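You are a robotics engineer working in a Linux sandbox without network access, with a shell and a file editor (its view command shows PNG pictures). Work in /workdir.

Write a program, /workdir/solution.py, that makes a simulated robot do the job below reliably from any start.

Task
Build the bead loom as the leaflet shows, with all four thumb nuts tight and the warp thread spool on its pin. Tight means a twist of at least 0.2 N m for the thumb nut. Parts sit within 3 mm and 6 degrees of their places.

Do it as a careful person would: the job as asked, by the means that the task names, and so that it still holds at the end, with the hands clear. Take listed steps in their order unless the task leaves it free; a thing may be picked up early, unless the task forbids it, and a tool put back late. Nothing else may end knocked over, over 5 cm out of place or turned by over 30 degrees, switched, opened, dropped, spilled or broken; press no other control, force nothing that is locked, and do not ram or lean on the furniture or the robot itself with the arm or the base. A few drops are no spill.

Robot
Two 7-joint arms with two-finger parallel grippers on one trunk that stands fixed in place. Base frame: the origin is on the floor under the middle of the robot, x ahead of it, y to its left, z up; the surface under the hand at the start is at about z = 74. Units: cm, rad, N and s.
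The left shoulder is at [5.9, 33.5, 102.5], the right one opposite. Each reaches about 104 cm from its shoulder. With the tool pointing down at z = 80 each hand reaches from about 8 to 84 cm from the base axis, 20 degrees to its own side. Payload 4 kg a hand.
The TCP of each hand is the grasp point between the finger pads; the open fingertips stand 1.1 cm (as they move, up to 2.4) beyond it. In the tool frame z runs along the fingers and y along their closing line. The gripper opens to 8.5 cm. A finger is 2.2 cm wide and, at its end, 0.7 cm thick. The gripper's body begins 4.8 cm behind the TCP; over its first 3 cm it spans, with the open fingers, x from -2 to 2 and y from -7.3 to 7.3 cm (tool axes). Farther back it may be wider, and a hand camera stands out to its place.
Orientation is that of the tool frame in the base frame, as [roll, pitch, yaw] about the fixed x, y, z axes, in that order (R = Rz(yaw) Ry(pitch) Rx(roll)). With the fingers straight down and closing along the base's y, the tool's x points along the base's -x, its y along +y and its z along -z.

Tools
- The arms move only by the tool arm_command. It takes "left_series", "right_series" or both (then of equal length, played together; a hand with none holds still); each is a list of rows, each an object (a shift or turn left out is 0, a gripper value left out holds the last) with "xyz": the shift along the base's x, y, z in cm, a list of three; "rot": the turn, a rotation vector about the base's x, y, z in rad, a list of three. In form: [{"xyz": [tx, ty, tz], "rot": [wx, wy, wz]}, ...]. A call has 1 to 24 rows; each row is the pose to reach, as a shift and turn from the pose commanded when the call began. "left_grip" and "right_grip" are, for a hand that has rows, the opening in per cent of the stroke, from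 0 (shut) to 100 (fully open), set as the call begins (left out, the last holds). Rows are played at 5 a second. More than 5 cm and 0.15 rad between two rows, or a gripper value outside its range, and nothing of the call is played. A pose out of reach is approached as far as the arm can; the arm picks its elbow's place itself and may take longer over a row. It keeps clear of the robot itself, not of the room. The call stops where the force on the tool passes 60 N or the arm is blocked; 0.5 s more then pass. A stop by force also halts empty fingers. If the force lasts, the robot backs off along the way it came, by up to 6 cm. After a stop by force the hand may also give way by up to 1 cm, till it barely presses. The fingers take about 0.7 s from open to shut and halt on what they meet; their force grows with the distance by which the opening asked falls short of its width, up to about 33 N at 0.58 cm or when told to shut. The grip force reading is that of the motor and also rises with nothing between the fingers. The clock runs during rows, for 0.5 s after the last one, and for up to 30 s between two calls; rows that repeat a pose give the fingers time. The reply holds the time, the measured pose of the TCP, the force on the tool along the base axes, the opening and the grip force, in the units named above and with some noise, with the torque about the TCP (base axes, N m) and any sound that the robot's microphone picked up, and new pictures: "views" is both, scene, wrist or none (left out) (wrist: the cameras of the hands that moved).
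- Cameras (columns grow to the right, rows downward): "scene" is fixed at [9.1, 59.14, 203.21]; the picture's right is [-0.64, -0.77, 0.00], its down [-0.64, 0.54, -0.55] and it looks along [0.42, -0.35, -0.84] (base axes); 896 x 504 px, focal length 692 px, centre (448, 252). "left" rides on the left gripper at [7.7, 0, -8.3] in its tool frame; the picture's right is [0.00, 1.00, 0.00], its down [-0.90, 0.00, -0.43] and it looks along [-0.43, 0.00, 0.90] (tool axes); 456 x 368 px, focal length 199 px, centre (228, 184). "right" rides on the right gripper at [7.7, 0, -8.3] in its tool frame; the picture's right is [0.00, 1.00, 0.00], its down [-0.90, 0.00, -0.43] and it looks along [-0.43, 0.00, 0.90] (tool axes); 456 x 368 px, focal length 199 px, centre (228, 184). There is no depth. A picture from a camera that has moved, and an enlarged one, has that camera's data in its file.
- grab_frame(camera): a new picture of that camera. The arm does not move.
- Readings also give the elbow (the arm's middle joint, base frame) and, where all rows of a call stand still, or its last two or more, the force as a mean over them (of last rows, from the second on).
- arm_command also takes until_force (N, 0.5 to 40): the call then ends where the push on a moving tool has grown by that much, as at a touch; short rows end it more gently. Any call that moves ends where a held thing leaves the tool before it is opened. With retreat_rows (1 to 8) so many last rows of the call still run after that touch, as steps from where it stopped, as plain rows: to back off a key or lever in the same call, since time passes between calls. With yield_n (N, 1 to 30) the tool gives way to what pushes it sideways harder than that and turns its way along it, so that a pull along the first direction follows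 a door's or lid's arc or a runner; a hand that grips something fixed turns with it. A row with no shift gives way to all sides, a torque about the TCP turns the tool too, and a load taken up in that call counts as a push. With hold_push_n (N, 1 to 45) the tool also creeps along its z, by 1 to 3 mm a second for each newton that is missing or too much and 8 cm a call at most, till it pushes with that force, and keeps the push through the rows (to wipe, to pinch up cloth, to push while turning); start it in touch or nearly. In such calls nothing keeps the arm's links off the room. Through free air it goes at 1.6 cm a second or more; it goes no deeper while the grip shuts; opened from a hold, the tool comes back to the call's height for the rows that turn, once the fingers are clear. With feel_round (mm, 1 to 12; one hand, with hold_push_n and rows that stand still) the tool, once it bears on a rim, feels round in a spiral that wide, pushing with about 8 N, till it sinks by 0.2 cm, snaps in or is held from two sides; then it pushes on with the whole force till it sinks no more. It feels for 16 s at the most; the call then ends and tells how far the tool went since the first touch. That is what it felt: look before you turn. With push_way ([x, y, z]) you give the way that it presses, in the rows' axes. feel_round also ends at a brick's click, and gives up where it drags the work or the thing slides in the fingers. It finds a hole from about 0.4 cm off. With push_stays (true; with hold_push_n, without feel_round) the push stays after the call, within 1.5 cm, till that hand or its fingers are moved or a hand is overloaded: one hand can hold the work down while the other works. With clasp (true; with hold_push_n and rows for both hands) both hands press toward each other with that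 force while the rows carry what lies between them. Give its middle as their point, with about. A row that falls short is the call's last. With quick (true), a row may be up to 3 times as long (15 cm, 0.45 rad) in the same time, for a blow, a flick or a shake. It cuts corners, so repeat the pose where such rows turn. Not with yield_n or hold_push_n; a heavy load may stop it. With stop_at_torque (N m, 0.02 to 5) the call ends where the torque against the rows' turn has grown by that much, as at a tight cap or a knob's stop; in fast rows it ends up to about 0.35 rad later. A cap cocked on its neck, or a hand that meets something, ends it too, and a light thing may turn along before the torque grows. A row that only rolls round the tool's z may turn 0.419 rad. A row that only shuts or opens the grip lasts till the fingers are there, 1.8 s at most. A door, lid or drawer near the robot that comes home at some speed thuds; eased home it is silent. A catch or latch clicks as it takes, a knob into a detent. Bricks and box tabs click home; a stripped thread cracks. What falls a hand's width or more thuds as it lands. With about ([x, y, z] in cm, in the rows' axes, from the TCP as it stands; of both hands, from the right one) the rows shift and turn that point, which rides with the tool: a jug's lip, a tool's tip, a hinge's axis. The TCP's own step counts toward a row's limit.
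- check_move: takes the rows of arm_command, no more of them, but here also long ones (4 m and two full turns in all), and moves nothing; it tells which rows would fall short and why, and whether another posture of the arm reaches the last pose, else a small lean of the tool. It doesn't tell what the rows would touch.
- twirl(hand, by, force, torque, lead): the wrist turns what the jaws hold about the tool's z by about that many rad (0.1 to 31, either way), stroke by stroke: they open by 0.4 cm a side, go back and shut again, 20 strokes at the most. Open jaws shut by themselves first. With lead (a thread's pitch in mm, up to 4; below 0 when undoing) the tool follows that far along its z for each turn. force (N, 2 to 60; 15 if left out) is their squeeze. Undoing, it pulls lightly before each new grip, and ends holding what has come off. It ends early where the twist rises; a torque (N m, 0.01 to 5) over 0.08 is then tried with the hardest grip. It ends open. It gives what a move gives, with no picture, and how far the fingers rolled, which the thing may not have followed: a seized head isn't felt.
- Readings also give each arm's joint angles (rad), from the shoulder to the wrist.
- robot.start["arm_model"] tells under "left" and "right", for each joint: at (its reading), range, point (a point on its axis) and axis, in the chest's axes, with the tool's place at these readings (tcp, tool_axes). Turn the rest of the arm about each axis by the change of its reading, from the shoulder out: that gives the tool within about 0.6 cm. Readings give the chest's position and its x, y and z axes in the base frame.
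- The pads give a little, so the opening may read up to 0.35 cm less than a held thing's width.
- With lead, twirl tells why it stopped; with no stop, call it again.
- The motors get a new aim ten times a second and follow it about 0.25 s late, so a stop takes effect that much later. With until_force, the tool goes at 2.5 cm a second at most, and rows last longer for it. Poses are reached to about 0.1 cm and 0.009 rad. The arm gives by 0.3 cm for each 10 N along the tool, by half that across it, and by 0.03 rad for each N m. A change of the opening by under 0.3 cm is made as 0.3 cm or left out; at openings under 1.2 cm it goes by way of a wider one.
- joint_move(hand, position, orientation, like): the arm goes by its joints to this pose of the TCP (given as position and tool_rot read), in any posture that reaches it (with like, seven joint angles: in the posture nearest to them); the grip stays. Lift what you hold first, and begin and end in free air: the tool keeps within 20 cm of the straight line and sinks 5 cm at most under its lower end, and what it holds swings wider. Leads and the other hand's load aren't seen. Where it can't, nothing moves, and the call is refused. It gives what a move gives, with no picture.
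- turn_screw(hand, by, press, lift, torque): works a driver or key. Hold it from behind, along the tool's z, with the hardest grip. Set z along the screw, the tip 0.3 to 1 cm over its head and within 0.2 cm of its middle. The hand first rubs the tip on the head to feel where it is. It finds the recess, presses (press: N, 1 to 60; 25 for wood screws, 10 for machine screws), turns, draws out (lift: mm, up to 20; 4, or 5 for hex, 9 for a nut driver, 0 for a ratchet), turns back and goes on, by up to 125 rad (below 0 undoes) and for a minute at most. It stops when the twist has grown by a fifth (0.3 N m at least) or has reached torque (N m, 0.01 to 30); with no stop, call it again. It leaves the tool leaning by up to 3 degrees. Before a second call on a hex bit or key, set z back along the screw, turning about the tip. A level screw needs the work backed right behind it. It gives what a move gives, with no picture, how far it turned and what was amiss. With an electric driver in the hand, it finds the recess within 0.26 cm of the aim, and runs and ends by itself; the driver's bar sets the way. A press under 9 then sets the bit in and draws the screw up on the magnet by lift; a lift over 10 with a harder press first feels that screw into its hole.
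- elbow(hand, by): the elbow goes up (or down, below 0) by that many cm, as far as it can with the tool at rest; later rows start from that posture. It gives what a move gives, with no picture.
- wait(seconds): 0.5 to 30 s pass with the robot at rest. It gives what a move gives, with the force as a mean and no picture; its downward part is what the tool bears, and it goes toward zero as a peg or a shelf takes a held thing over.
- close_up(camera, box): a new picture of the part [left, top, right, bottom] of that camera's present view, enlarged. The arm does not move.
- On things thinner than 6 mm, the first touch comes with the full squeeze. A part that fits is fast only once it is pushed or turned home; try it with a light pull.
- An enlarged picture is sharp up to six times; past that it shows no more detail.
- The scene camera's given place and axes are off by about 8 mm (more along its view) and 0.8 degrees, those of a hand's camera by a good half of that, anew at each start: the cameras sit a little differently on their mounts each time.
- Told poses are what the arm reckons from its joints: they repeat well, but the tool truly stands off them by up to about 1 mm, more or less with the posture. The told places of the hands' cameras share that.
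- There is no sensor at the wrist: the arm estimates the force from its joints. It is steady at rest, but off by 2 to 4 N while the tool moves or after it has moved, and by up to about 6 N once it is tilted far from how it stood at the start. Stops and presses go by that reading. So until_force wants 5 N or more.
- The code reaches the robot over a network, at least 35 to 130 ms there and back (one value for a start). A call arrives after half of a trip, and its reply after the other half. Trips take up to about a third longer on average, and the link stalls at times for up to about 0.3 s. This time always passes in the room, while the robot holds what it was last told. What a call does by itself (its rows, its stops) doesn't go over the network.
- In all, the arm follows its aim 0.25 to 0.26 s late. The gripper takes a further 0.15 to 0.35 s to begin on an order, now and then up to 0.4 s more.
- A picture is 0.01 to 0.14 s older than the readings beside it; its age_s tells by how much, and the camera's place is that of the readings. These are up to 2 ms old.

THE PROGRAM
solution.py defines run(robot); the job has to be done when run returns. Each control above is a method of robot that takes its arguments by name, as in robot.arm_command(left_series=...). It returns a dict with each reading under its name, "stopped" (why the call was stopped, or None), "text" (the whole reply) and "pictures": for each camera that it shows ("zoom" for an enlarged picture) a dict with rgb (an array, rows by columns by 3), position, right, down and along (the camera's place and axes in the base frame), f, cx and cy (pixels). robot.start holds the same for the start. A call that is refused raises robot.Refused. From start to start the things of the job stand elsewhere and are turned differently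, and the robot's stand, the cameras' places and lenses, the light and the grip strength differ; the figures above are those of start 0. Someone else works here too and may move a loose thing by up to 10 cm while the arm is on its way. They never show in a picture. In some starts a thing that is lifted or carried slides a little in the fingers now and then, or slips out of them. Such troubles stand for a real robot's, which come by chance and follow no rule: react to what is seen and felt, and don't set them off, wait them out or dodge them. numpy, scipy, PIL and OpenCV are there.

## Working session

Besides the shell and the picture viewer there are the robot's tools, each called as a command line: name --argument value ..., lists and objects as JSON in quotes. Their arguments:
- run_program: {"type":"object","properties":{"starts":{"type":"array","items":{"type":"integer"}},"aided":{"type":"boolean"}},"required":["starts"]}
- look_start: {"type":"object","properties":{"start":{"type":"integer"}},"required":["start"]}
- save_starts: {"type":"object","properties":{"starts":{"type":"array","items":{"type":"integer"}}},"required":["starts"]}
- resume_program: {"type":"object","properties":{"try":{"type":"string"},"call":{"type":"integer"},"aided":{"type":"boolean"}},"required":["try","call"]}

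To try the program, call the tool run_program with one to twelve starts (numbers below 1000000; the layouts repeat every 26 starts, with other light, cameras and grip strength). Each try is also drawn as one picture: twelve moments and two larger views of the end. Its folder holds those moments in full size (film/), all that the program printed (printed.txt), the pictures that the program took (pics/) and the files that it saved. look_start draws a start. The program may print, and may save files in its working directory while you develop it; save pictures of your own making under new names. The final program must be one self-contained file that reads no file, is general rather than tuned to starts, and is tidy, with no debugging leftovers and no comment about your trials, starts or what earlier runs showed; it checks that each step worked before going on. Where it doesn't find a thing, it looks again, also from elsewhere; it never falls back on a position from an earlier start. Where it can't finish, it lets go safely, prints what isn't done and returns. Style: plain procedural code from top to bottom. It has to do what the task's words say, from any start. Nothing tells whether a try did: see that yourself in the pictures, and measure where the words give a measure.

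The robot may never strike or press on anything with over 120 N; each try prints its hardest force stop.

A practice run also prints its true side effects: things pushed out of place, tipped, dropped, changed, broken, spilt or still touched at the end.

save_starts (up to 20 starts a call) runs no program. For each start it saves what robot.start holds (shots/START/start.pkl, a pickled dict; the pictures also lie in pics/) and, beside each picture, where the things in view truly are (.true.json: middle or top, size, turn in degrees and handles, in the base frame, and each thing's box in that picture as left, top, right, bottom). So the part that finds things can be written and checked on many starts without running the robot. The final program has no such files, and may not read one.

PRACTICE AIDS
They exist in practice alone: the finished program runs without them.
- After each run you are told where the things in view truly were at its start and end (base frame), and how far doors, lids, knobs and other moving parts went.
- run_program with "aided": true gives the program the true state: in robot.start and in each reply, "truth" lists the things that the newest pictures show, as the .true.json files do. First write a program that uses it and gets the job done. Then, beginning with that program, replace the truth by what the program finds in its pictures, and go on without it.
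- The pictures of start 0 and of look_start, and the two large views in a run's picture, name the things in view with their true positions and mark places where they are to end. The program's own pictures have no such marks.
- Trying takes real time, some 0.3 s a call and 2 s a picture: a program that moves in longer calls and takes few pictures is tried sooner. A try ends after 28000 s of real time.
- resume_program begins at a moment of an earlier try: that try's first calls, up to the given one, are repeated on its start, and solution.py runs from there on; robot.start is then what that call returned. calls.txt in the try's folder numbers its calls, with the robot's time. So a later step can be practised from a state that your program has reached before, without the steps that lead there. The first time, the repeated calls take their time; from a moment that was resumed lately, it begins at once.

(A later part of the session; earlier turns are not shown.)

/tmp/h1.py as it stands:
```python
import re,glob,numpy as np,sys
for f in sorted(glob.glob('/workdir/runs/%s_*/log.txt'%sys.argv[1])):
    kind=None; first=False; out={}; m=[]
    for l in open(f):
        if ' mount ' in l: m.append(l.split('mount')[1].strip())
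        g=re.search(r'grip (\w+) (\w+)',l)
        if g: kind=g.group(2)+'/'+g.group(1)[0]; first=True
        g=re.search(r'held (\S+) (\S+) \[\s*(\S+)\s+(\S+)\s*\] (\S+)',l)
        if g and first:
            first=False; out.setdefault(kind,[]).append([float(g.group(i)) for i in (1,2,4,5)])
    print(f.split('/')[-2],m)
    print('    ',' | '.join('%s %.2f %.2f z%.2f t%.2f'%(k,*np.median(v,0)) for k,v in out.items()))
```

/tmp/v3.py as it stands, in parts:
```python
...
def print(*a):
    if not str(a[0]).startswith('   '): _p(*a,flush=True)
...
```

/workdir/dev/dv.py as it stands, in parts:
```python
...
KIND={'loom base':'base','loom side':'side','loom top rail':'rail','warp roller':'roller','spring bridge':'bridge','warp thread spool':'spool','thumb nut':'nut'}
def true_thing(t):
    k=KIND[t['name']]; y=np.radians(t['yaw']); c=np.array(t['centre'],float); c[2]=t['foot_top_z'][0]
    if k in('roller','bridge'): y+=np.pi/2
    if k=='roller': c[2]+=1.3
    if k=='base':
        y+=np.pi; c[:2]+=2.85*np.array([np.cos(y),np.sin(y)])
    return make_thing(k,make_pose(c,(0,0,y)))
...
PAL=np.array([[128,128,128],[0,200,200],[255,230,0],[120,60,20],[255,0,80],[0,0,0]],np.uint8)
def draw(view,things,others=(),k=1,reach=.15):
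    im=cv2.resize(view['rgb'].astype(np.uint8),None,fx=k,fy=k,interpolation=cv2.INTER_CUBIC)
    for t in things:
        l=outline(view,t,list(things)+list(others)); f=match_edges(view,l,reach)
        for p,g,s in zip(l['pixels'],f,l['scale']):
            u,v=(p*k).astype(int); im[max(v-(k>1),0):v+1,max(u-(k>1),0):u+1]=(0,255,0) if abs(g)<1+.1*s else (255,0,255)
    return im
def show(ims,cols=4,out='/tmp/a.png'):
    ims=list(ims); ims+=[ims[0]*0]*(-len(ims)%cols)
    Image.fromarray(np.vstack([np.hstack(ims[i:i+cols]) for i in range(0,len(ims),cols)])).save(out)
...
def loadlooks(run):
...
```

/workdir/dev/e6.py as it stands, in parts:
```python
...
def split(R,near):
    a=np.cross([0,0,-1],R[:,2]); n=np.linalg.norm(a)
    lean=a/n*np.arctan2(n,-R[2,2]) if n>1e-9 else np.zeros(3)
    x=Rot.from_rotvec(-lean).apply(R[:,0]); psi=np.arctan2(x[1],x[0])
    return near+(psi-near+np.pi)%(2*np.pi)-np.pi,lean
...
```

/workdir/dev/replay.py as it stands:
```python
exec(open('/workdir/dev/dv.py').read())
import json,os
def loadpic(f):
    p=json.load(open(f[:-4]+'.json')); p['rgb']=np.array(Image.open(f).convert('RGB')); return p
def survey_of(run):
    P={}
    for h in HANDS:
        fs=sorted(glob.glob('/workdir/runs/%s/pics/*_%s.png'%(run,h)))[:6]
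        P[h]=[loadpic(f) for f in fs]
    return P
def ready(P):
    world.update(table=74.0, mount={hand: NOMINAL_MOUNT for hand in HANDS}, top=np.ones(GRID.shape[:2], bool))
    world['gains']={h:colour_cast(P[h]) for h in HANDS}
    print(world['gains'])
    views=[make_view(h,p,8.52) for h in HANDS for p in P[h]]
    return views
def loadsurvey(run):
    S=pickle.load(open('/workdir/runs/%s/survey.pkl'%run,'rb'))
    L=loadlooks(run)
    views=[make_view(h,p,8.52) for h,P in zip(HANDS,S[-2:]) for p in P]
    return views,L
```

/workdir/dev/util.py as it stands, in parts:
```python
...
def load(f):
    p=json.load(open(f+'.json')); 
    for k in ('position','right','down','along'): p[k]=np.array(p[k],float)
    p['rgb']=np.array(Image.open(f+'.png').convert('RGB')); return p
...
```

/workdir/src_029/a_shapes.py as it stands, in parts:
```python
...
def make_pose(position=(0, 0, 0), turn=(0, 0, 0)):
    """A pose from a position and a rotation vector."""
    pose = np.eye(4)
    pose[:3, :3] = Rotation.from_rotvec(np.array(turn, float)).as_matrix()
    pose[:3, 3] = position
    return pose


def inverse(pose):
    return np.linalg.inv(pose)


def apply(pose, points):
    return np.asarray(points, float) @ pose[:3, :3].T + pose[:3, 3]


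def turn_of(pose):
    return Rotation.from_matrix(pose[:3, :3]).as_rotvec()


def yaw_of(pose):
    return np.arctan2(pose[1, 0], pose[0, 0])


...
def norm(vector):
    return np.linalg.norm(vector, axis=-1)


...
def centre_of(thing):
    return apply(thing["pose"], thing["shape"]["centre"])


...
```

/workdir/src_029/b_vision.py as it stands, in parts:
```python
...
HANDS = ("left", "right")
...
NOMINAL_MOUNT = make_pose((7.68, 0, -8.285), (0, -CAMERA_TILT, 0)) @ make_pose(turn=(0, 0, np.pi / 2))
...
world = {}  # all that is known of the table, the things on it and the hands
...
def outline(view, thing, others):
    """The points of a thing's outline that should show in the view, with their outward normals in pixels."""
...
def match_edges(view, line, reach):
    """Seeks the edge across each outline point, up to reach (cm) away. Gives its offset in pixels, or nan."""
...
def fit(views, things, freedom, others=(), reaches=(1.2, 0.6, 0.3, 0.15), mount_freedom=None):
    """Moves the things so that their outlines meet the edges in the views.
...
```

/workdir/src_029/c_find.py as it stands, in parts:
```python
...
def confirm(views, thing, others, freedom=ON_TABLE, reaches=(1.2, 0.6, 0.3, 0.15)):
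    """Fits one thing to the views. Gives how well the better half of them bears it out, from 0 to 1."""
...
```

```bash
cd /workdir && cat > /tmp/v1.py <<'E'
exec(open('/workdir/dev/replay.py').read())
L=loadlooks('029_start1013')
ims=[]
for l in L:
    if l['n'] in (194,202,330,337):
        v=l['view']; print(l['n'],l['hand'],l['held'] and l['held'][0])
        ts=[t for t in l['T'] if t['kind']=='bridge']+v['carried']
        ims+= [draw(v,ts,[t for t in l['T'] if t['kind']!='bridge']),PAL[v['classes']]]
show(ims,4)
E
python3 /tmp/v1.py
```

```text
194 right None
202 right None
330 right None
337 right bridge
```

View /tmp/a.png

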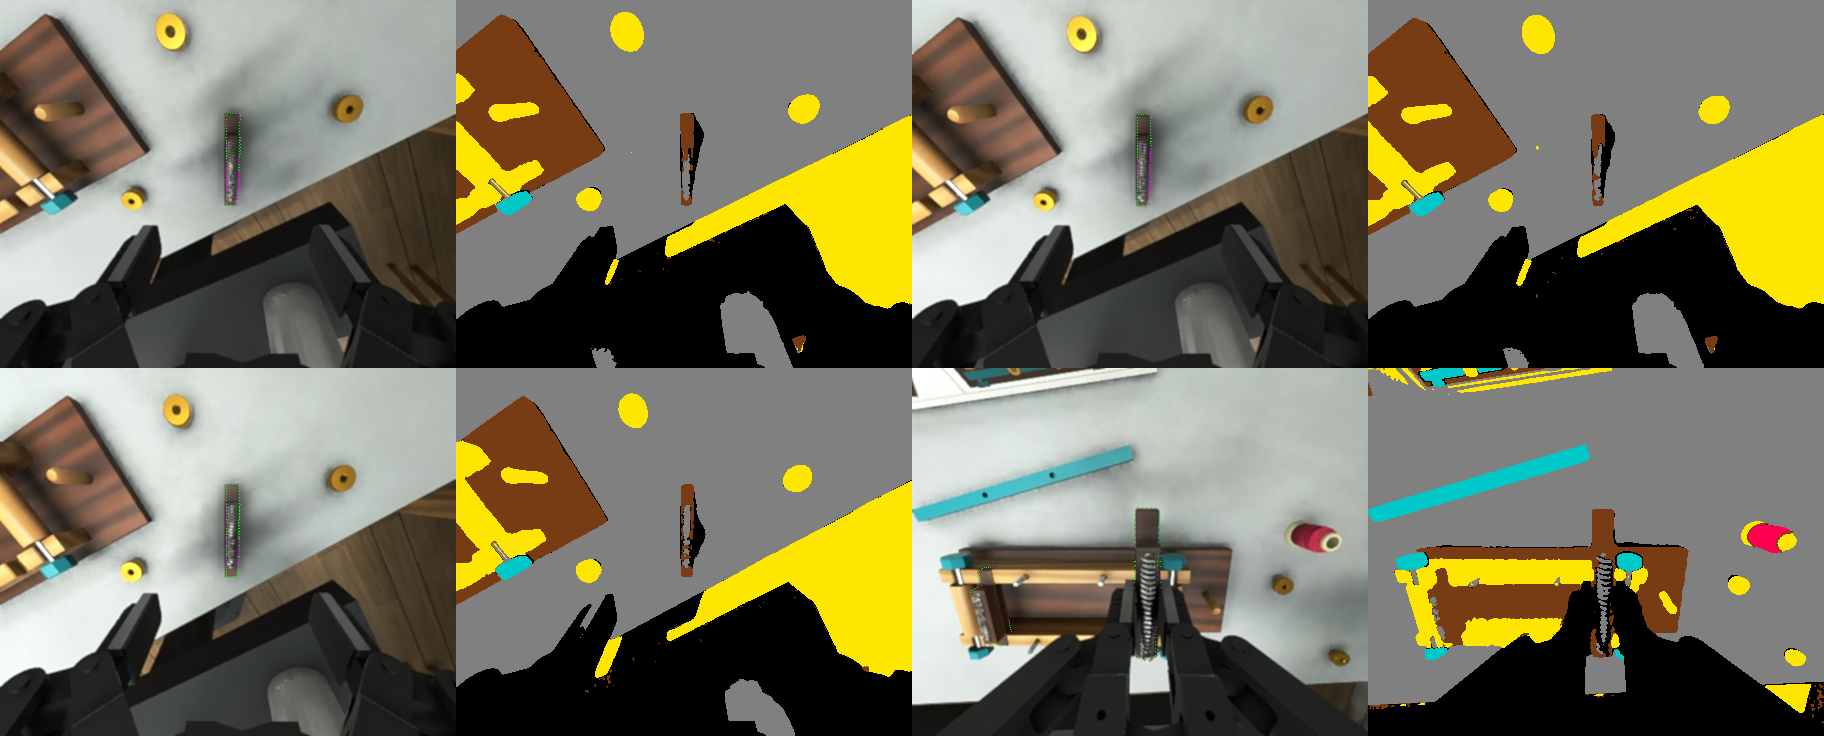

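```bash
cd /workdir && cat > /tmp/v2.py <<'E'
exec(open('/workdir/dev/replay.py').read())
import sys
for run in sys.argv[1:]:
    views,L=loadsurvey(run)
    print(run)
    for h in HANDS:
        m0=world['mount'][h]
        d=inverse(NOMINAL_MOUNT)@m0; print('  ',h,'prog',d[:3,3],turn_of(d), 'f',[l['pic']['f'] for l in L if l['hand']==h][0])
        # early looks with truth
        ls=[l for l in L if l['hand']==h and l['nfit']==0 and not l['held'] and l['truth']][:5]
        tr={}
        for l in ls:
            for t in l['truth']:
                if t['name'] in KIND: tr[(t['name'],round(t['centre'][0]),round(t['centre'][1]))]=true_thing(t)
        T=list(tr.values())
        vs=[l['view'] for l in ls]+[v for v in views if v['hand']==h]
        fit(vs,T,(1e-4,)*6,reaches=(0.6,0.3,0.15,0.15),mount_freedom=(0.6,0.6,0.6,0.012,0.012,0.012))
        d=inverse(NOMINAL_MOUNT)@world['mount'][h]; print('  ',h,'true',d[:3,3],turn_of(d),len(T))
        # effect at TCP
        p=apply(inverse(m0),np.zeros(3)); print('      TCP appears at',apply(m0,apply(inverse(world['mount'][h]),np.zeros(3))))
E
python3 /tmp/v2.py 029_start1016 029_start122 029_start1013 029_start1010 029_start1011; python3 /tmp/h1.py 029
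```

```text
029_start1016
   left prog [-0.328  0.815  0.837] [-0.005 -0.008  0.001] f 199.0
   left true [-0.324  0.812  0.862] [-0.005 -0.008  0.   ] 14
      TCP appears at [ 0.01  -0.004 -0.022]
   right prog [0.477 0.122 0.15 ] [ 0.009 -0.004 -0.004] f 199.0
   right true [0.455 0.124 0.173] [ 0.009 -0.003 -0.006] 14
      TCP appears at [ 0.015  0.014 -0.017]
029_start122
   left prog [-0.403  0.291 -0.486] [0.004 0.001 0.008] f 199.0
   left true [-0.428  0.301 -0.475] [0.004 0.001 0.008] 14
      TCP appears at [ 0.013  0.021 -0.006]
   right prog [-0.165 -0.276  1.57 ] [-0.002  0.003 -0.002] f 199.0
   right true [-0.171 -0.29   1.675] [-0.004  0.003 -0.002] 14
      TCP appears at [ 0.047  0.004 -0.085]
029_start1013
   left prog [ 0.56   0.585 -0.012] [ 0.008 -0.009  0.008] f 199.0
   left true [0.594 0.576 0.029] [ 0.007 -0.009  0.008] 14
      TCP appears at [ 0.011 -0.03  -0.039]
   right prog [-0.364 -0.117  0.417] [ 0.001 -0.005 -0.002] f 199.0
   right true [-0.333 -0.107  0.484] [ 0.001 -0.006 -0.001] 14
      TCP appears at [ 0.033 -0.019 -0.061]
029_start1010
   left prog [-0.191 -0.01  -0.583] [ 0.003  0.01  -0.006] f 199.0
   left true [-0.192 -0.022 -0.571] [ 0.002  0.01  -0.007] 14
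      TCP appears at [-0.001  0.    -0.011]
   right prog [ 0.15   0.013 -0.035] [ 0.007 -0.008  0.008] f 199.0
   right true [ 0.18  -0.038  0.029] [ 0.006 -0.008  0.009] 14
      TCP appears at [-0.007 -0.025 -0.07 ]
029_start1011
   left prog [-0.008 -0.161  0.18 ] [-0.001  0.002  0.001] f 199.0
   left true [ 0.07  -0.153  0.226] [-0.001  0.001  0.004] 14
      TCP appears at [ 0.033 -0.056 -0.032]
   right prog [-0.234 -0.176 -0.916] [-0.003 -0.006  0.001] f 199.0
   right true [-0.259 -0.214 -0.867] [-0.004 -0.005  0.002] 14
      TCP appears at [ 0.     0.017 -0.048]
029_start1002 ['left [ 0.249 -0.134  0.09 ] [-0.003  0.003 -0.009]', 'right [ 0.502 -0.281 -0.611] [-0.003  0.005 -0.003]']
     side/l 0.89 0.90 z0.10 t-0.01 | roller/r 0.92 0.96 z0.06 t0.02 | roller/l 0.93 0.96 z0.11 t0.01 | bridge/l 0.65 0.65 z0.22 t-0.01 | rail/l 0.97 0.97 z0.12 t-0.01 | nut/l 0.91 0.92 z0.07 t-0.07 | spool/r 0.87 0.89 z0.07 t-0.03
029_start1005 ['left [0.483 0.205 0.774] [ 0.006 -0.002  0.001]', 'right [ 0.136  0.247 -1.152] [0.002 0.002 0.006]']
     side/l 0.85 0.86 z0.05 t-0.00 | roller/r 0.89 0.88 z-0.06 t-0.01 | roller/l 0.94 0.93 z-0.00 t0.01 | bridge/r 0.76 0.78 z0.22 t-0.03 | rail/l 0.95 0.95 z0.08 t-0.01 | nut/l 0.93 0.92 z0.04 t-0.04 | spool/r 0.83 0.84 z0.04 t-0.03
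029_start1010 ['left [-0.191 -0.01  -0.583] [ 0.003  0.01  -0.006]', 'right [ 0.15   0.013 -0.035] [ 0.007 -0.008  0.008]']
     nut/r 0.59 0.58 z-0.04 t-0.02 | nut/l 0.85 0.84 z0.01 t-0.07 | side/l 0.84 0.86 z0.13 t-0.01 | roller/r 0.90 0.87 z0.04 t-0.02 | bridge/r 0.69 0.72 z0.23 t-0.04 | rail/l 0.96 0.96 z0.07 t-0.01 | spool/l 0.79 0.84 z0.04 t-0.03
029_start1011 ['left [-0.008 -0.161  0.18 ] [-0.001  0.002  0.001]', 'right [-0.234 -0.176 -0.916] [-0.003 -0.006  0.001]']
     side/l 0.91 0.90 z0.07 t-0.01 | roller/r 0.92 0.91 z-0.04 t-0.00 | roller/l 0.87 0.92 z0.05 t0.03 | bridge/l 0.62 0.51 z0.12 t-0.02 | bridge/r 0.74 0.72 z0.09 t-0.02 | rail/l 0.97 0.97 z0.09 t-0.01 | nut/l 0.93 0.92 z0.00 t-0.04 | spool/r 0.83 0.84 z0.10 t-0.01
029_start1012 ['left [-0.304  0.178  0.527] [-0.005  0.005  0.004]', 'right [ 0.211 -0.318 -0.249] [-0.     0.017  0.002]']
     side/l 0.93 0.94 z0.01 t0.00 | roller/l 0.93 0.93 z0.09 t0.01 | roller/r 0.90 0.94 z0.04 t0.01 | bridge/l 0.67 0.63 z0.17 t0.03 | rail/l 0.96 0.96 z0.05 t0.00 | nut/l 0.92 0.90 z-0.00 t-0.03 | nut/r 0.87 0.91 z0.14 t0.02
029_start1013 ['left [ 0.56   0.585 -0.012] [ 0.008 -0.009  0.008]', 'right [-0.364 -0.117  0.417] [ 0.001 -0.005 -0.002]']
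     side/l 0.94 0.96 z-0.00 t0.01 | roller/r 0.52 0.54 z-0.13 t0.05 | roller/l 0.95 0.96 z-0.01 t0.02 | bridge/l 0.66 0.69 z0.06 t0.03 | bridge/r 0.49 0.53 z0.08 t-0.01 | rail/r 0.97 0.97 z0.02 t0.00 | rail/l 0.96 0.97 z0.01 t0.00 | nut/l 0.86 0.88 z-0.03 t-0.01 | nut/r 0.90 0.88 z0.03 t0.00 | spool/r 0.86 0.85 z0.08 t-0.03
029_start1014 ['left [ 0.132 -0.248 -0.392] [ 0.004  0.005 -0.007]', 'right [-0.014  0.461 -0.151] [-0.003  0.002 -0.004]']
     nut/l 0.89 0.89 z-0.08 t-0.06 | side/l 0.94 0.94 z-0.00 t0.00 | roller/r 0.94 0.93 z0.00 t0.01 | roller/l 0.89 0.91 z-0.00 t0.03 | bridge/r 0.69 0.72 z0.13 t0.00 | rail/l 0.96 0.96 z-0.02 t0.00 | nut/r 0.90 0.92 z0.06 t-0.04 | spool/r 0.79 0.87 z0.20 t-0.02
029_start1015 ['left [0.042 0.313 1.003] [ 0.005  0.004 -0.002]', 'right [ 0.136  0.105 -0.693] [0.008 0.001 0.001]']
     side/l 0.93 0.95 z-0.13 t0.00 | roller/r 0.90 0.94 z-0.01 t0.02 | roller/l 0.68 0.94 z0.26 t-0.06 | bridge/r 0.66 0.66 z0.13 t0.01 | rail/l 0.93 0.96 z-0.13 t0.00 | nut/l 0.92 0.91 z-0.06 t-0.02 | spool/r 0.85 0.83 z-0.02 t-0.03
029_start1016 ['left [-0.328  0.815  0.837] [-0.005 -0.008  0.001]', 'right [0.477 0.122 0.15 ] [ 0.009 -0.004 -0.004]']
     side/l 0.73 0.91 z0.37 t-0.04 | roller/l 0.64 0.86 z0.00 t0.08 | roller/r 0.92 0.92 z0.01 t0.01 | bridge/l 0.60 0.74 z-0.03 t0.19 | bridge/r 0.53 0.53 z0.06 t0.06 | rail/l 0.74 0.91 z0.30 t0.02 | nut/l 0.32 0.93 z0.31 t-0.12
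029_start1017 ['left [ 0.155  0.164 -0.37 ] [-0.003  0.006 -0.001]', 'right [ 0.022 -0.504  0.468] [-0.009  0.001  0.002]']
     side/l 0.94 0.93 z-0.02 t0.01 | roller/r 0.94 0.94 z0.01 t-0.00 | bridge/l 0.66 0.68 z-0.02 t0.04 | bridge/r 0.61 0.59 z0.10 t0.01 | rail/l 0.95 0.96 z0.00 t0.00 | nut/l 0.89 0.88 z-0.07 t-0.03 | nut/r 0.86 0.86 z0.05 t0.01 | spool/r 0.83 0.86 z0.07 t-0.03
029_start1018 ['left [-0.229 -0.139  0.054] [-0.002  0.007  0.002]', 'right [-0.07  -0.263  0.022] [-0.002 -0.009  0.001]']
     nut/r 0.60 0.60 z0.02 t-0.04 | side/l 0.88 0.93 z0.14 t-0.02 | roller/l 0.87 0.91 z-0.05 t0.04 | roller/r 0.94 0.95 z-0.00 t0.02 | bridge/l 0.79 0.81 z-0.08 t0.08 | bridge/r 0.50 0.44 z0.26 t-0.02 | rail/l 0.96 0.96 z0.17 t-0.01 | nut/l 0.86 0.90 z0.07 t-0.07 | spool/r 0.67 0.69 z-0.18 t-0.05
029_start122 ['left [-0.403  0.291 -0.486] [0.004 0.001 0.008]', 'right [-0.165 -0.276  1.57 ] [-0.002  0.003 -0.002]']
     side/l 0.85 0.91 z-0.26 t0.00 | roller/r 0.90 0.94 z0.05 t0.03 | bridge/r 0.69 0.74 z0.12 t0.01 | rail/l 0.95 0.94 z-0.02 t0.01 | nut/r 0.84 0.86 z0.08 t-0.02 | nut/l 0.60 0.90 z-0.32 t-0.03 | spool/r 0.74 0.74 z0.07 t-0.04
```

```bash
cd /workdir && cat > /tmp/v3.py <<'E'
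exec(open('/workdir/dev/replay.py').read())
import sys
for run in sys.argv[1:]:
    L=loadlooks(run); print(run); last=None
    for l in L:
        if l['held'] and l['truth'] and (l['held'][0],l['hand'])!=last:
            last=(l['held'][0],l['hand'])
            c=l['view']['carried'][0]
            ts=[t for t in l['truth'] if KIND.get(t['name'])==c['kind']]
            if not ts: continue
            t=min(ts,key=lambda t:norm(np.array(t['centre'])-centre_of(c)))
            T=true_thing(t)
            print(l['n'],l['hand'],c['kind'],'true-expected',(inverse(c['pose'])@T['pose'])[:3,3],t.get('tilt'),t['foot_top_z'])
E
python3 /tmp/v3.py 029_start1016 029_start122; python3 - <<'E'
import pickle
L,g=pickle.load(open('/workdir/runs/029_start1016/looks.pkl','rb'))
print(L[10]['truth'][0]); print({k:v for k,v in L[10]['pic'].items() if k!='rgb'})
E
```

```text
029_start1016
68 left side true-expected [-0.315 -0.024  0.008] 0 [88.4, 92.5]
110 left roller true-expected [-0.262 -0.043  0.01 ] 0 [88.4, 91.0]
132 right roller true-expected [ 0.003  0.083 -0.075] 1 [88.3, 91.0]
154 left bridge true-expected [-0.215  0.041  0.043] 0 [88.4, 91.9]
178 right bridge true-expected [-0.04   0.044 -0.014] 0 [88.3, 91.9]
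200 left rail true-expected [-0.367 -0.005 -0.034] 0 [88.3, 89.6]
335 left nut true-expected [-0.207  0.054  0.154] 0 [88.4, 90.0]
029_start122
55 left side true-expected [-0.122  0.048 -0.056] 0 [88.3, 92.5]
98 right roller true-expected [-0.142 -0.007 -0.011] 0 [88.4, 91.0]
154 right bridge true-expected [-0.153 -0.001  0.056] 0 [88.4, 91.9]
280 left rail true-expected [ 0.002 -0.011 -0.002] 0 [88.4, 89.7]
323 right nut true-expected [ 0.032  0.06  -0.078] 1 [88.3, 90.0]
368 left nut true-expected [ 0.094 -0.076 -0.522] 1 [87.8, 89.4]
412 right nut true-expected [-0.084  0.022 -0.018] 1 [88.4, 90.1]
457 left nut true-expected [0.029 0.049 0.001] 0 [84.3, 86.0]
578 right spool true-expected [-0.147 -0.026  0.019] 1 [88.4, 93.6]
{'name': 'loom base', 'centre': [64.5, 5.8, 77.9], 'size': [36.5, 13.2, 7.8], 'yaw': -92.0, 'tilt': 0, 'foot_top_z': [74.0, 81.8]}
{'position': array([ 61.71,   2.12, 102.89]), 'right': array([-9.851e-01, -1.719e-01,  6.000e-04]), 'down': array([-0.1687,  0.9673,  0.1895]), 'along': array([-0.0331,  0.1866, -0.9818]), 'f': 199.0, 'cx': 228.0, 'cy': 184.0, 'age_s': 0.093}
```

```bash
cd /workdir && cat > /tmp/v4.py <<'E'
exec(open('/workdir/dev/replay.py').read())
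import sys
from scipy.optimize import least_squares
for run in sys.argv[1:]:
    views,L=loadsurvey(run); print(run)
    for h in HANDS:
        rows=[]
        ls=[l for l in L if l['hand']==h and l['truth']]
        ls=ls[::max(1,len(ls)//25)]
        for l in ls:
            v=dict(l['view']); T=[true_thing(t) for t in l['truth'] if t['name'] in KIND and t['tilt']<=1]
            v['carried']=[]
            for t in T:
                if t['kind'] not in('side','rail','base','nut'): continue
                ln=outline(v,t,T); f=match_edges(v,ln,0.5)
                ok=np.isfinite(f)
                if ok.sum()<8: continue
                P=apply(inverse(v['tool'])@t['pose'],ln['points'][ok])
                rows.append(np.c_[P,ln['normal'][ok],(ln['pixels']+f[:,None]*ln['normal'])[ok]])
        R=np.vstack(rows); m0=world['mount'][h]
        def res(p,use):
            q=np.zeros(11); q[use]=p
            loc=apply(inverse(m0@make_pose(q[:3],q[3:6])),R[:,:3])
            u=loc[:,:2]/loc[:,2:]; r2=(u**2).sum(1,keepdims=True)
            px=np.array([228,184])+q[8:10]+199*(1+q[6])*u*(1+q[7]*r2)
            return ((px-R[:,5:7])*R[:,3:5]).sum(1)-q[10]
        for name,use in (('edge',[10]),('mount',[0,1,2,3,4,5,10]),('+f',[0,1,2,3,4,5,6,10]),('+f k',[0,1,2,3,4,5,6,7,10]),('all',list(range(11)))):
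            s=least_squares(res,np.zeros(len(use)),args=(use,),loss='cauchy',f_scale=0.7)
            q=np.zeros(11); q[use]=s.x; d=inverse(NOMINAL_MOUNT)@m0@make_pose(q[:3],q[3:6])
            print('  ',h,'%-6s'%name,len(R),'cost %.3f'%(s.cost/len(R)),'med %.2f'%np.median(abs(s.fun)),d[:3,3],turn_of(d),q[6:])
E
python3 /tmp/v4.py 029_start1016 029_start122 029_start1015
```

```text
029_start1016
   left edge   14667 cost 0.159 med 0.41 [-0.328  0.815  0.837] [-0.005 -0.008  0.001] [0.    0.    0.    0.    0.206]
   left mount  14667 cost 0.144 med 0.37 [-0.311  0.775  0.866] [-0.008 -0.007 -0.001] [0.   0.   0.   0.   0.18]
   left +f     14667 cost 0.142 med 0.37 [-0.313  0.787  0.925] [-0.007 -0.007 -0.001] [-0.003  0.     0.     0.     0.195]
   left +f k   14667 cost 0.142 med 0.37 [-0.315  0.795  0.92 ] [-0.007 -0.007 -0.001] [-0.004  0.001  0.     0.     0.196]
   left all    14667 cost 0.141 med 0.37 [-0.312  0.776  0.948] [-0.004 -0.007 -0.001] [-0.005  0.002  0.154 -0.828  0.2  ]
   right edge   7158 cost 0.194 med 0.54 [0.477 0.122 0.15 ] [ 0.009 -0.004 -0.004] [0.    0.    0.    0.    0.017]
   right mount  7158 cost 0.157 med 0.38 [0.338 0.151 0.147] [ 0.009 -0.    -0.004] [0.    0.    0.    0.    0.098]
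   right +f     7158 cost 0.156 med 0.38 [0.337 0.158 0.227] [ 0.009 -0.    -0.004] [-0.004  0.     0.     0.     0.09 ]
   right +f k   7158 cost 0.155 med 0.38 [0.327 0.145 0.224] [ 0.009  0.    -0.004] [-0.003 -0.002  0.     0.     0.097]
   right all    7158 cost 0.155 med 0.38 [0.31  0.155 0.208] [ 0.009 -0.    -0.004] [-0.002 -0.002 -0.379  0.09   0.092]
029_start122
   left edge   13536 cost 0.154 med 0.41 [-0.403  0.291 -0.486] [0.004 0.001 0.008] [0.    0.    0.    0.    0.156]
   left mount  13536 cost 0.153 med 0.41 [-0.407  0.295 -0.474] [0.004 0.001 0.008] [0.    0.    0.    0.    0.159]
   left +f     13536 cost 0.152 med 0.41 [-0.407  0.291 -0.523] [0.004 0.001 0.008] [0.002 0.    0.    0.    0.156]
   left +f k   13536 cost 0.152 med 0.41 [-0.407  0.291 -0.522] [0.004 0.001 0.008] [ 0.002 -0.     0.     0.     0.156]
   left all    13536 cost 0.152 med 0.41 [-0.403  0.295 -0.525] [0.004 0.001 0.008] [ 0.003 -0.     0.146  0.069  0.155]
   right edge   14695 cost 0.257 med 0.86 [-0.165 -0.276  1.57 ] [-0.002  0.003 -0.002] [0.    0.    0.    0.    0.053]
   right mount  14695 cost 0.212 med 0.64 [-0.318 -0.268  1.632] [-0.004  0.008 -0.003] [0.   0.   0.   0.   0.21]
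   right +f     14695 cost 0.212 med 0.64 [-0.318 -0.267  1.637] [-0.004  0.008 -0.003] [-0.     0.     0.     0.     0.209]
   right +f k   14695 cost 0.211 med 0.64 [-0.33  -0.274  1.671] [-0.005  0.009 -0.003] [ 0.001 -0.004  0.     0.     0.211]
   right all    14695 cost 0.208 med 0.63 [-0.395 -0.261  1.663] [-0.005  0.006 -0.002] [ 0.    -0.002 -1.301  0.086  0.201]
029_start1015
   left edge   17010 cost 0.310 med 1.05 [0.042 0.313 1.003] [ 0.005  0.004 -0.002] [0.    0.    0.    0.    0.089]
   left mount  17010 cost 0.295 med 0.94 [-0.025  0.246  0.977] [ 0.005  0.005 -0.002] [ 0.     0.     0.     0.    -0.005]
   left +f     17010 cost 0.295 med 0.95 [-0.025  0.263  1.06 ] [ 0.005  0.005 -0.002] [-0.004  0.     0.     0.     0.001]
   left +f k   17010 cost 0.294 med 0.93 [-0.028  0.26   1.081] [ 0.005  0.005 -0.002] [-0.003 -0.004  0.     0.     0.002]
   left all    17010 cost 0.292 med 0.94 [-0.06   0.272  1.015] [ 0.003  0.002 -0.002] [ 0.    -0.004 -1.251  0.661  0.009]
   right edge   16284 cost 0.227 med 0.69 [ 0.136  0.105 -0.693] [0.008 0.001 0.001] [0.    0.    0.    0.    0.249]
   right mount  16284 cost 0.209 med 0.62 [ 0.166  0.036 -0.661] [ 0.007 -0.     0.001] [0.    0.    0.    0.    0.232]
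   right +f     16284 cost 0.208 med 0.62 [ 0.146  0.042 -0.545] [0.008 0.001 0.001] [-0.005  0.     0.     0.     0.237]
   right +f k   16284 cost 0.207 med 0.62 [ 0.136  0.036 -0.526] [0.008 0.001 0.001] [-0.005 -0.001  0.     0.     0.244]
   right all    16284 cost 0.206 med 0.62 [ 0.105  0.063 -0.527] [ 0.006 -0.     0.001] [-0.005 -0.001 -0.565  0.581  0.226]
```

```bash
cd /workdir && cat > /tmp/v5.py <<'E'
exec(open('/workdir/dev/replay.py').read())
import sys
for run in sys.argv[1:]:
    L=loadlooks(run); print(run); last=None
    for i,l in enumerate(L):
        if l['held'] and l['truth'] and not L[i-1]['held']:
            p=L[i-1]; kind=l['held'][0]; v=p['view']
            c=min([t for t in p['T'] if t['kind']==kind],key=lambda t:norm((centre_of(t)-v['tool'][:3,3])[:2]))
            c=dict(c); world['mount'][p['hand']]=p['mount']
            s=confirm([v],c,[t for t in p['T'] if norm(centre_of(t)-centre_of(c))>0.01])
            ts=[t for t in p['truth'] if KIND.get(t['name'])==kind]
            t=min(ts,key=lambda t:norm(np.array(t['centre'])-centre_of(c))); T=true_thing(t)
            e=v['tool'][:3,:3].T@(T['pose'][:3,3]-c['pose'][:3,3])
            h=l['view']['carried'][0]
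            ts=[t for t in l['truth'] if KIND.get(t['name'])==kind]
            t2=min(ts,key=lambda t:norm(np.array(t['centre'])-centre_of(h))); T2=true_thing(t2)
            e2=l['view']['tool'][:3,:3].T@(T2['pose'][:3,3]-h['pose'][:3,3])
            print(l['n'],l['hand'],kind,'%.2f'%s,'seen err (tool)',e,'held err (tool)',e2,'tool',v['tool'][:3,3],'head %.2f'%yaw_of(v['tool']),'tilt %.2f'%np.arccos(-v['tool'][2,2]),'->',l['view']['tool'][:3,3],'%.2f'%yaw_of(l['view']['tool']))
E
python3 /tmp/v5.py 029_start1016 029_start122; grep -n "grip left" runs/029_start1016/log.txt | head -8
```

```text
029_start1016
68 left side 0.99 seen err (tool) [-0.081  0.008 -0.012] held err (tool) [-0.311  0.024 -0.055] tool [67.319 40.867 88.406] head 0.06 tilt 0.15 -> [68.808  0.548 92.452] -1.61
89 left side 0.97 seen err (tool) [-0.076 -0.02   0.   ] held err (tool) [-0.313  0.012 -0.135] tool [67.718 52.074 88.287] head 0.13 tilt 0.00 -> [59.892  0.603 92.225] -1.61
110 left roller 0.96 seen err (tool) [ 0.004 -0.019 -0.033] held err (tool) [-0.231  0.043 -0.123] tool [77.348 17.105 87.15 ] head -1.08 tilt 0.45 -> [72.035 20.859 91.189] -0.04
132 right roller 0.93 seen err (tool) [ 0.075 -0.065  0.013] held err (tool) [-0.04  -0.083  0.063] tool [ 75.99  -17.085  87.067] head 1.27 tilt 0.60 -> [70.043 -4.055 91.167] -0.04
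154 left bridge 0.98 seen err (tool) [ 0.036 -0.011 -0.038] held err (tool) [-0.175 -0.041 -0.131] tool [ 49.94  -24.692  88.252] head -1.13 tilt 0.45 -> [72.027 17.466 92.227] -0.04
178 right bridge 0.90 seen err (tool) [ 0.105 -0.057 -0.05 ] held err (tool) [-0.04  -0.044  0.014] tool [ 63.473 -22.553  88.155] head 0.79 tilt 0.00 -> [66.325 -0.635 92.174] -0.03
200 left rail 0.99 seen err (tool) [-0.02   0.004 -0.003] held err (tool) [-0.368  0.005 -0.02 ] tool [67.747 28.531 86.974] head 0.09 tilt 0.15 -> [68.899  0.468 91.025] -1.61
221 left rail 0.99 seen err (tool) [-0.122  0.053 -0.   ] held err (tool) [-0.29   0.073 -0.085] tool [71.135 34.389 86.871] head -0.01 tilt 0.00 -> [59.958  0.543 90.856] -1.61
298 left rail 0.99 seen err (tool) [0.024 0.068 0.004] held err (tool) [-0.25   0.011 -0.079] tool [55.071 28.551 86.97 ] head -1.61 tilt 0.15 -> [59.893  0.831 90.999] -1.61
335 left nut 0.89 seen err (tool) [ 0.008 -0.053 -0.   ] held err (tool) [-0.207 -0.054 -0.153] tool [51.317  9.178 87.075] head -0.55 tilt 0.01 -> [68.434 21.112 91.067] 1.69
427 left nut 0.86 seen err (tool) [-0.046  0.038  0.   ] held err (tool) [-0.274 -0.011 -0.095] tool [49.447 15.556 87.119] head -0.30 tilt 0.00 -> [69.023 12.361 91.086] 1.57
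448 left nut 0.84 seen err (tool) [-0.054 -0.015  0.   ] held err (tool) [-0.226  0.048 -0.08 ] tool [53.206  4.867 87.125] head -0.66 tilt 0.00 -> [69.059 12.386 91.12 ] 1.57
469 left nut 0.90 seen err (tool) [-0.017  0.029 -0.   ] held err (tool) [-0.224 -0.024 -0.105] tool [53.187  4.892 87.078] head -0.66 tilt 0.00 -> [69.018 12.352 91.086] 1.57
490 left nut 0.81 seen err (tool) [ 0.035  0.02  -0.   ] held err (tool) [-0.204 -0.06  -0.132] tool [53.198  4.829 87.112] head -0.66 tilt 0.00 -> [69.053 12.397 91.078] 1.57
511 left nut 0.83 seen err (tool) [-0.003  0.049 -0.   ] held err (tool) [-0.142  0.075 -0.115] tool [53.175  4.919 87.14 ] head -0.67 tilt 0.00 -> [69.018 12.391 91.145] 1.57
532 left nut 0.79 seen err (tool) [-0.025  0.013  0.   ] held err (tool) [-0.178 -0.012 -0.089] tool [53.182  4.864 87.077] head -0.67 tilt 0.00 -> [69.011 12.444 91.091] 1.57
553 left nut 0.87 seen err (tool) [-0.024  0.035  0.   ] held err (tool) [-0.055 -0.042 -0.138] tool [53.197  4.84  87.081] head -0.66 tilt 0.00 -> [69.039 12.394 91.103] 1.57
574 left nut 0.86 seen err (tool) [0.059 0.022 0.   ] held err (tool) [-0.177  0.028 -0.073] tool [53.194  4.942 87.056] head -0.66 tilt 0.00 -> [69.075 12.337 91.097] 1.56
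595 left nut 0.83 seen err (tool) [-0.04   0.005  0.   ] held err (tool) [-0.258  0.058 -0.091] tool [53.163  4.859 87.071] head -0.67 tilt 0.00 -> [69.045 12.366 91.11 ] 1.57
616 left nut 0.86 seen err (tool) [ 0.003  0.007 -0.   ] held err (tool) [-0.333 -0.04  -0.074] tool [53.25   4.871 87.154] head -0.67 tilt 0.00 -> [69.039 12.399 91.116] 1.57
637 left nut 0.83 seen err (tool) [-0.004  0.036 -0.   ] held err (tool) [-0.285 -0.041 -0.07 ] tool [53.24   4.903 87.046] head -0.66 tilt 0.00 -> [69.034 12.456 91.051] 1.57
658 left nut 0.86 seen err (tool) [-0.021  0.066  0.   ] held err (tool) [-0.192 -0.041 -0.075] tool [53.229  4.881 87.165] head -0.66 tilt 0.00 -> [69.049 12.411 91.145] 1.57
679 left nut 0.78 seen err (tool) [ 0.003  0.061 -0.   ] held err (tool) [-0.22  -0.046 -0.05 ] tool [53.243  4.872 87.119] head -0.66 tilt 0.00 -> [69.044 12.415 91.08 ] 1.57
700 left nut 0.83 seen err (tool) [0.022 0.049 0.   ] held err (tool) [-0.167  0.042 -0.151] tool [53.201  4.855 87.164] head -0.67 tilt 0.00 -> [69.058 12.406 91.099] 1.56
721 left nut 0.81 seen err (tool) [-0.01   0.079  0.   ] held err (tool) [-0.199  0.039 -0.1  ] tool [53.253  4.895 87.093] head -0.66 tilt 0.00 -> [69.07  12.405 91.11 ] 1.57
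742 left nut 0.90 seen err (tool) [-0.032 -0.014 -0.   ] held err (tool) [-0.229 -0.008 -0.116] tool [53.212  4.865 87.034] head -0.66 tilt 0.00 -> [69.107 12.441 91.123] 1.57
763 left nut 0.84 seen err (tool) [0.008 0.065 0.   ] held err (tool) [-0.176  0.028 -0.108] tool [53.19   4.935 87.115] head -0.66 tilt 0.00 -> [69.065 12.375 91.092] 1.57
784 left nut 0.86 seen err (tool) [-0.02   0.064 -0.   ] held err (tool) [-0.193  0.034 -0.096] tool [53.194  4.923 87.116] head -0.66 tilt 0.01 -> [69.068 12.431 91.114] 1.57
029_start122
55 left side 0.94 seen err (tool) [-0.083 -0.016 -0.013] held err (tool) [-0.129 -0.048  0.037] tool [66.607 38.107 88.444] head -0.06 tilt 0.15 -> [67.144 -3.417 92.465] -1.55
76 left side 0.96 seen err (tool) [-0.035 -0.054 -0.   ] held err (tool) [-0.058 -0.019  0.56 ] tool [68.924 51.996 88.341] head -0.02 tilt 0.00 -> [58.075 -4.036 92.33 ] -1.55
98 right roller 0.97 seen err (tool) [-0.064 -0.019 -0.065] held err (tool) [-0.133  0.007 -0.052] tool [77.239 -7.179 87.158] head 1.18 tilt 0.45 -> [69.358 -8.199 91.21 ] 0.02
119 right roller 0.95 seen err (tool) [-0.073  0.037 -0.055] held err (tool) [-0.024  0.023 -0.018] tool [ 76.617 -31.959  87.726] head 0.23 tilt 0.30 -> [ 76.863 -31.065  87.751] 0.63
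133 right roller 0.97 seen err (tool) [ 0.029  0.141 -0.02 ] held err (tool) [-0.025  0.075 -0.059] tool [ 73.753 -26.448  87.169] head -0.94 tilt 0.45 -> [68.988 16.862 91.209] 0.02
154 right bridge 0.98 seen err (tool) [-0.105 -0.097 -0.05 ] held err (tool) [-0.153  0.001 -0.055] tool [ 53.575 -39.439  88.184] head 1.13 tilt 0.00 -> [67.952 -4.898 92.095] 0.02
207 right bridge 0.87 seen err (tool) [-0.124  1.773  0.71 ] held err (tool) [-0.14   1.723  1.325] tool [ 73.971 -30.848  86.981] head 0.35 tilt 0.01 -> [ 71.059 -27.016  86.976] -0.04
223 right bridge 0.86 seen err (tool) [ 1.796  0.013 -0.38 ] held err (tool) [-0.1    0.042  0.028] tool [ 70.629 -35.605  86.338] head -1.62 tilt 0.60 -> [ 70.607 -23.812  87.622] -1.22
258 right bridge 0.95 seen err (tool) [-0.05   0.011 -0.08 ] held err (tool) [-0.163 -0.015 -0.112] tool [ 65.834 -26.882  88.174] head 0.35 tilt 0.45 -> [68.986 13.576 92.108] 0.02
280 left rail 0.99 seen err (tool) [-0.014  0.01  -0.002] held err (tool) [0.002 0.011 0.002] tool [69.054 23.653 87.062] head 0.08 tilt 0.15 -> [67.201 -3.419 91.032] -1.55
301 left rail 0.99 seen err (tool) [ 0.024 -0.002  0.   ] held err (tool) [-0.057  0.011  0.004] tool [70.734 31.061 86.915] head 0.16 tilt 0.00 -> [58.109 -3.964 90.944] -1.55
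323 right nut 0.86 seen err (tool) [-0.151  0.015  0.   ] held err (tool) [ 0.032 -0.06   0.078] tool [50.464 -5.591 87.173] head 0.65 tilt 0.00 -> [60.727  4.543 91.218] 2.49
368 left nut 0.91 seen err (tool) [ 0.019 -0.036 -0.   ] held err (tool) [0.094 0.076 0.522] tool [48.539 18.89  87.131] head -0.33 tilt 0.00 -> [66.628 16.813 91.172] 1.62
412 right nut 0.89 seen err (tool) [-0.082  0.056  0.   ] held err (tool) [-0.084 -0.022  0.018] tool [ 50.564 -13.729  87.179] head 0.43 tilt 0.00 -> [51.545  4.166 91.228] 2.56
457 left nut 0.93 seen err (tool) [ 0.011 -0.089  0.002] held err (tool) [ 0.028 -0.049  0.003] tool [72.54  10.292 87.268] head -0.30 tilt 0.16 -> [70.769 25.03  87.179] -0.30
499 left nut 0.95 seen err (tool) [-0.952 -0.001  1.314] held err (tool) [ 0.022 -0.004  0.283] tool [49.593 29.884 87.429] head -0.22 tilt 0.20 -> [53.967 28.766 86.923] -0.21
534 left nut 0.85 seen err (tool) [ 0.043 -0.057 -0.   ] held err (tool) [ 0.033  0.031 -0.035] tool [53.032 28.877 87.198] head -0.14 tilt 0.00 -> [58.064 16.73  91.165] 1.56
578 right spool 0.82 seen err (tool) [-0.061  0.022  0.   ] held err (tool) [-0.147  0.026 -0.019] tool [ 61.818 -29.082  88.461] head -0.04 tilt 0.00 -> [ 70.538 -11.42   92.51 ] 0.28
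8:[51 157]    grip left stud 0.6 [ 0.031  0.032 -0.001] [-0.004  0.    -0.006] [0.29, 1.052, -0.44, 1.044, 0.419, 1.127, -0.19]
12:[65 183]    grip left side 1.6 [ 0.034 -0.017  0.019] [-0.004 -0.     0.   ] [-0.302, 0.958, -0.333, 1.29, 0.365, 0.799, -0.178]
25:[86 220]    grip left side 1.6 [-0.024 -0.034  0.028] [0.007 0.002 0.001] [-0.421, 1.072, -0.305, 1.002, 0.307, 1.105, 0.003]
38:[107 256]    grip left roller 2.4 [-0.026  0.038 -0.009] [ 0.    -0.002 -0.001] [-0.094, 1.293, -0.723, 0.796, 0.398, 0.902, 0.812]
62:[151 337]    grip left bridge 1.4 [ 0.015 -0.031  0.016] [-0.001 -0.003  0.   ] [0.705, 1.138, -0.463, 1.021, 0.497, 0.63, -0.04]
88:[197 419]    grip left rail 1.6 [-0.013  0.037 -0.019] [ 0.001 -0.002 -0.003] [-0.082, 0.979, -0.323, 1.293, 0.417, 0.785, -0.45]
101:[218 454]    grip left rail 1.6 [-0.033 -0.009  0.048] [ 0.002  0.    -0.001] [-0.159, 1.112, -0.351, 0.972, 0.353, 1.108, -0.152]
133:[295 618]    grip left rail 1.6 [ 0.029  0.006 -0.063] [ 0.009 -0.002  0.001] [-0.36, 0.902, -0.635, 1.679, 0.522, 0.724, 1.138]
```

```bash
cd /workdir && cat > /tmp/v6.py <<'E'
exec(open('/workdir/dev/replay.py').read())
for f in sorted(glob.glob('/workdir/shots/*/start.pkl')):
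    S=pickle.load(open(f,'rb')); out=[]
    for h in HANDS:
        p=S['pictures'][h]
        camera=np.eye(4); camera[:3,:3]=Rotation.from_matrix(np.stack([p['right'],p['down'],p['along']],1)).as_matrix(); camera[:3,3]=p['position']
        tool=make_pose(S[h+'_position'],Rotation.from_euler('xyz',S[h+'_tool_rot']).as_rotvec())
        d=inverse(tool)@camera@inverse(NOMINAL_MOUNT)
        out+=[d[:3,3],turn_of(d),p['f']]
    print(f.split('/')[-2],*out)
E
python3 /tmp/v6.py; ls runs/029_start1016 runs/029_start1016/pics | head -20; cat runs/029_start1016/pics/000_left.json; head -5 runs/029_start1016/calls.txt
```

```text
0 [-0.06  -0.004  0.006] [-0.    -0.001  0.   ] 199.0 [ 0.049 -0.016 -0.016] [ 0.001 -0.001 -0.   ] 199.0
1 [ 0.075 -0.016 -0.02 ] [-0.001 -0.001  0.   ] 199.0 [-0.044  0.025  0.001] [-0.001 -0.     0.   ] 199.0
10 [0.001 0.009 0.025] [0.    0.001 0.   ] 199.0 [ 0.015 -0.08   0.009] [0.001 0.002 0.002] 199.0
1000 [-0.029  0.019  0.016] [-0.  0. -0.] 199.0 [0.069 0.009 0.005] [ 0.     0.001 -0.001] 199.0
1001 [0.064 0.006 0.018] [ 0.     0.002 -0.   ] 199.0 [-0.015 -0.024  0.009] [-0.     0.002  0.   ] 199.0
1002 [-0.04  -0.017  0.016] [ 0.001  0.001 -0.001] 199.0 [ 0.032  0.008 -0.022] [ 0. -0.  0.] 199.0
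1003 [0.031 0.072 0.026] [ 0.     0.001 -0.001] 199.0 [-0.012 -0.039  0.012] [-0.     0.003 -0.001] 199.0
1004 [-0.038 -0.005  0.008] [ 0.    -0.001  0.   ] 199.0 [ 0.03  -0.023  0.007] [ 0.    -0.     0.001] 199.0
1005 [-0.007  0.003  0.016] [0.001 0.001 0.001] 199.0 [ 0.055 -0.022 -0.029] [-0.     0.002 -0.001] 199.0
1006 [-0.007  0.064 -0.001] [-0.001 -0.001 -0.002] 199.0 [ 0.002 -0.035  0.018] [-0.001  0.001 -0.002] 199.0
1007 [-0.018  0.028 -0.032] [ 0.001 -0.002 -0.001] 199.0 [-0.036 -0.02  -0.039] [-0.001 -0.001 -0.   ] 199.0
1008 [ 0.041 -0.012  0.015] [-0.     0.001  0.001] 199.0 [-0.002  0.015  0.012] [0.001 0.001 0.001] 199.0
1009 [ 0.041 -0.05   0.006] [ 0.002  0.    -0.001] 199.0 [0.008 0.042 0.013] [ 0.001 -0.    -0.   ] 199.0
1010 [ 0.016 -0.038  0.031] [0.    0.003 0.002] 199.0 [0.061 0.065 0.035] [-0.001  0.001  0.002] 199.0
1011 [-0.019  0.027  0.006] [ 0.  0. -0.] 199.0 [ 0.005 -0.037 -0.01 ] [-0.001 -0.001  0.001] 199.0
1012 [ 0.047 -0.035  0.013] [-0.001  0.    -0.002] 199.0 [ 0.024  0.032 -0.   ] [-0.001  0.001 -0.002] 199.0
1013 [ 0.056 -0.041  0.021] [ 0.001  0.003 -0.   ] 199.0 [-0.014  0.017  0.01 ] [0.001 0.003 0.   ] 199.0
1014 [ 0.032  0.012 -0.002] [ 0.002 -0.001  0.001] 199.0 [-0.062 -0.007 -0.035] [ 0.001 -0.001  0.001] 199.0
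1015 [ 0.012 -0.021 -0.005] [ 0.001  0.001 -0.001] 199.0 [0.017 0.039 0.021] [ 0.003  0.    -0.003] 199.0
1016 [0.24  0.035 0.145] [0.    0.001 0.002] 199.0 [-0.021 -0.03  -0.026] [-0. -0.  0.] 199.0
1017 [ 0.083 -0.008 -0.012] [ 0.001  0.    -0.001] 199.0 [-0.032  0.013  0.003] [ 0.002 -0.    -0.   ] 199.0
1018 [-0.049 -0.067  0.007] [-0.    -0.001 -0.   ] 199.0 [ 0.045  0.015 -0.   ] [-0.001 -0.001  0.   ] 199.0
1019 [-0.023 -0.054  0.013] [0.001 0.    0.   ] 199.0 [0.056 0.026 0.01 ] [ 0.001  0.001 -0.   ] 199.0
11 [ 0.062 -0.025  0.007] [ 0.     0.001 -0.002] 199.0 [ 0.02   0.036 -0.005] [ 0.001 -0.    -0.002] 199.0
12 [-0.038  0.012  0.006] [ 0.001 -0.001 -0.001] 199.0 [ 0.018 -0.048  0.004] [ 0. -0. -0.] 199.0
13 [ 0.011 -0.045  0.045] [0.002 0.003 0.001] 199.0 [ 0.089 -0.005 -0.028] [ 0.001  0.002 -0.   ] 199.0
14 [-0.04  -0.029  0.007] [ 0.002 -0.     0.   ] 199.0 [ 0.035 -0.041 -0.031] [0.002 0.001 0.001] 199.0
15 [-0.023 -0.024  0.012] [ 0. -0.  0.] 199.0 [ 0.072  0.02  -0.003] [-0.001  0.001  0.001] 199.0
16 [ 0.02   0.036 -0.005] [ 0.    -0.     0.001] 199.0 [ 0.032 -0.036  0.007] [0.    0.    0.001] 199.0
17 [0.01  0.06  0.025] [0.    0.002 0.   ] 199.0 [-0.002 -0.01  -0.017] [-0.001  0.002 -0.001] 199.0
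18 [0.008 0.068 0.002] [-0.003  0.001 -0.001] 199.0 [ 0.021 -0.035 -0.005] [-0.002  0.    -0.001] 199.0
19 [ 0.068 -0.033  0.034] [-0.001  0.001 -0.001] 199.0 [-0.011  0.036  0.004] [ 0.001 -0.    -0.   ] 199.0
2 [0.054 0.006 0.029] [-0.    -0.001  0.001] 199.0 [-0.022  0.053  0.014] [-0.001  0.001  0.   ] 199.0
20 [-0.029 -0.011  0.015] [-0.     0.001 -0.   ] 199.0 [ 0.041 -0.037  0.015] [ 0.001  0.001 -0.001] 199.0
21 [0.047 0.003 0.031] [-0.003  0.001 -0.   ] 199.0 [0.009 0.026 0.013] [-0.001  0.001 -0.001] 199.0
22 [-0.001  0.024 -0.016] [-0. -0.  0.] 199.0 [-0.044  0.012  0.021] [-0.001 -0.001 -0.   ] 199.0
23 [ 0.038 -0.004 -0.007] [ 0.    -0.001  0.   ] 199.0 [-0.035 -0.022  0.011] [ 0.001 -0.002  0.002] 199.0
24 [-0.049  0.012 -0.013] [-0.    -0.    -0.001] 199.0 [ 0.025 -0.033 -0.019] [ 0.001 -0.002 -0.002] 199.0
25 [ 0.309 -0.006  0.144] [0.001 0.001 0.   ] 199.0 [-0.031  0.002 -0.024] [ 0.001 -0.001 -0.002] 199.0
3 [ 0.001  0.064 -0.005] [-0.001  0.    -0.   ] 199.0 [ 0.029 -0.023  0.015] [-0.001  0.001  0.001] 199.0
4 [ 0.015 -0.043  0.01 ] [-0.001  0.003 -0.   ] 199.0 [0.032 0.016 0.005] [-0.002  0.002 -0.   ] 199.0
5 [-0.088 -0.005  0.167] [0.001 0.    0.002] 199.0 [-0.004  0.006  0.022] [ 0.001 -0.     0.002] 199.0
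6 [ 0.024 -0.021  0.059] [0.002 0.    0.001] 199.0 [-0.017 -0.052 -0.022] [0.    0.    0.001] 199.0
7 [ 0.038 -0.022  0.002] [-0.001  0.001 -0.001] 199.0 [0.007 0.053 0.002] [ 0.001 -0.    -0.001] 199.0
8 [ 0.048 -0.029  0.002] [ 0.     0.001 -0.   ] 199.0 [-0.029  0.052 -0.003] [ 0.     0.001 -0.   ] 199.0
9 [-0.027  0.013  0.036] [0.001 0.001 0.001] 199.0 [ 0.04  -0.046 -0.016] [0.    0.001 0.   ] 199.0
runs/029_start1016:
calls.txt
film
film.png
log.txt
looks.pkl
pics
printed.txt
solution.py
survey.pkl

runs/029_start1016/pics:
000_left.json
000_left.png
000_right.json
000_right.png
000_scene.json
000_scene.png
006_left.json
006_left.png
{"position": [41.45, 22.71, 109.01], "right": [0.001, 1.0, 0.0003], "down": [0.902, -0.001, 0.4317], "along": [0.4317, -0.0001, -0.902], "f": 199.0, "cx": 228.0, "cy": 184.0, "age_s": 0.098}1 7.3 s joint_move
2 15.1 s joint_move
3 15.9 s arm_command
4 16.7 s arm_command
5 18.2 s arm_command
```

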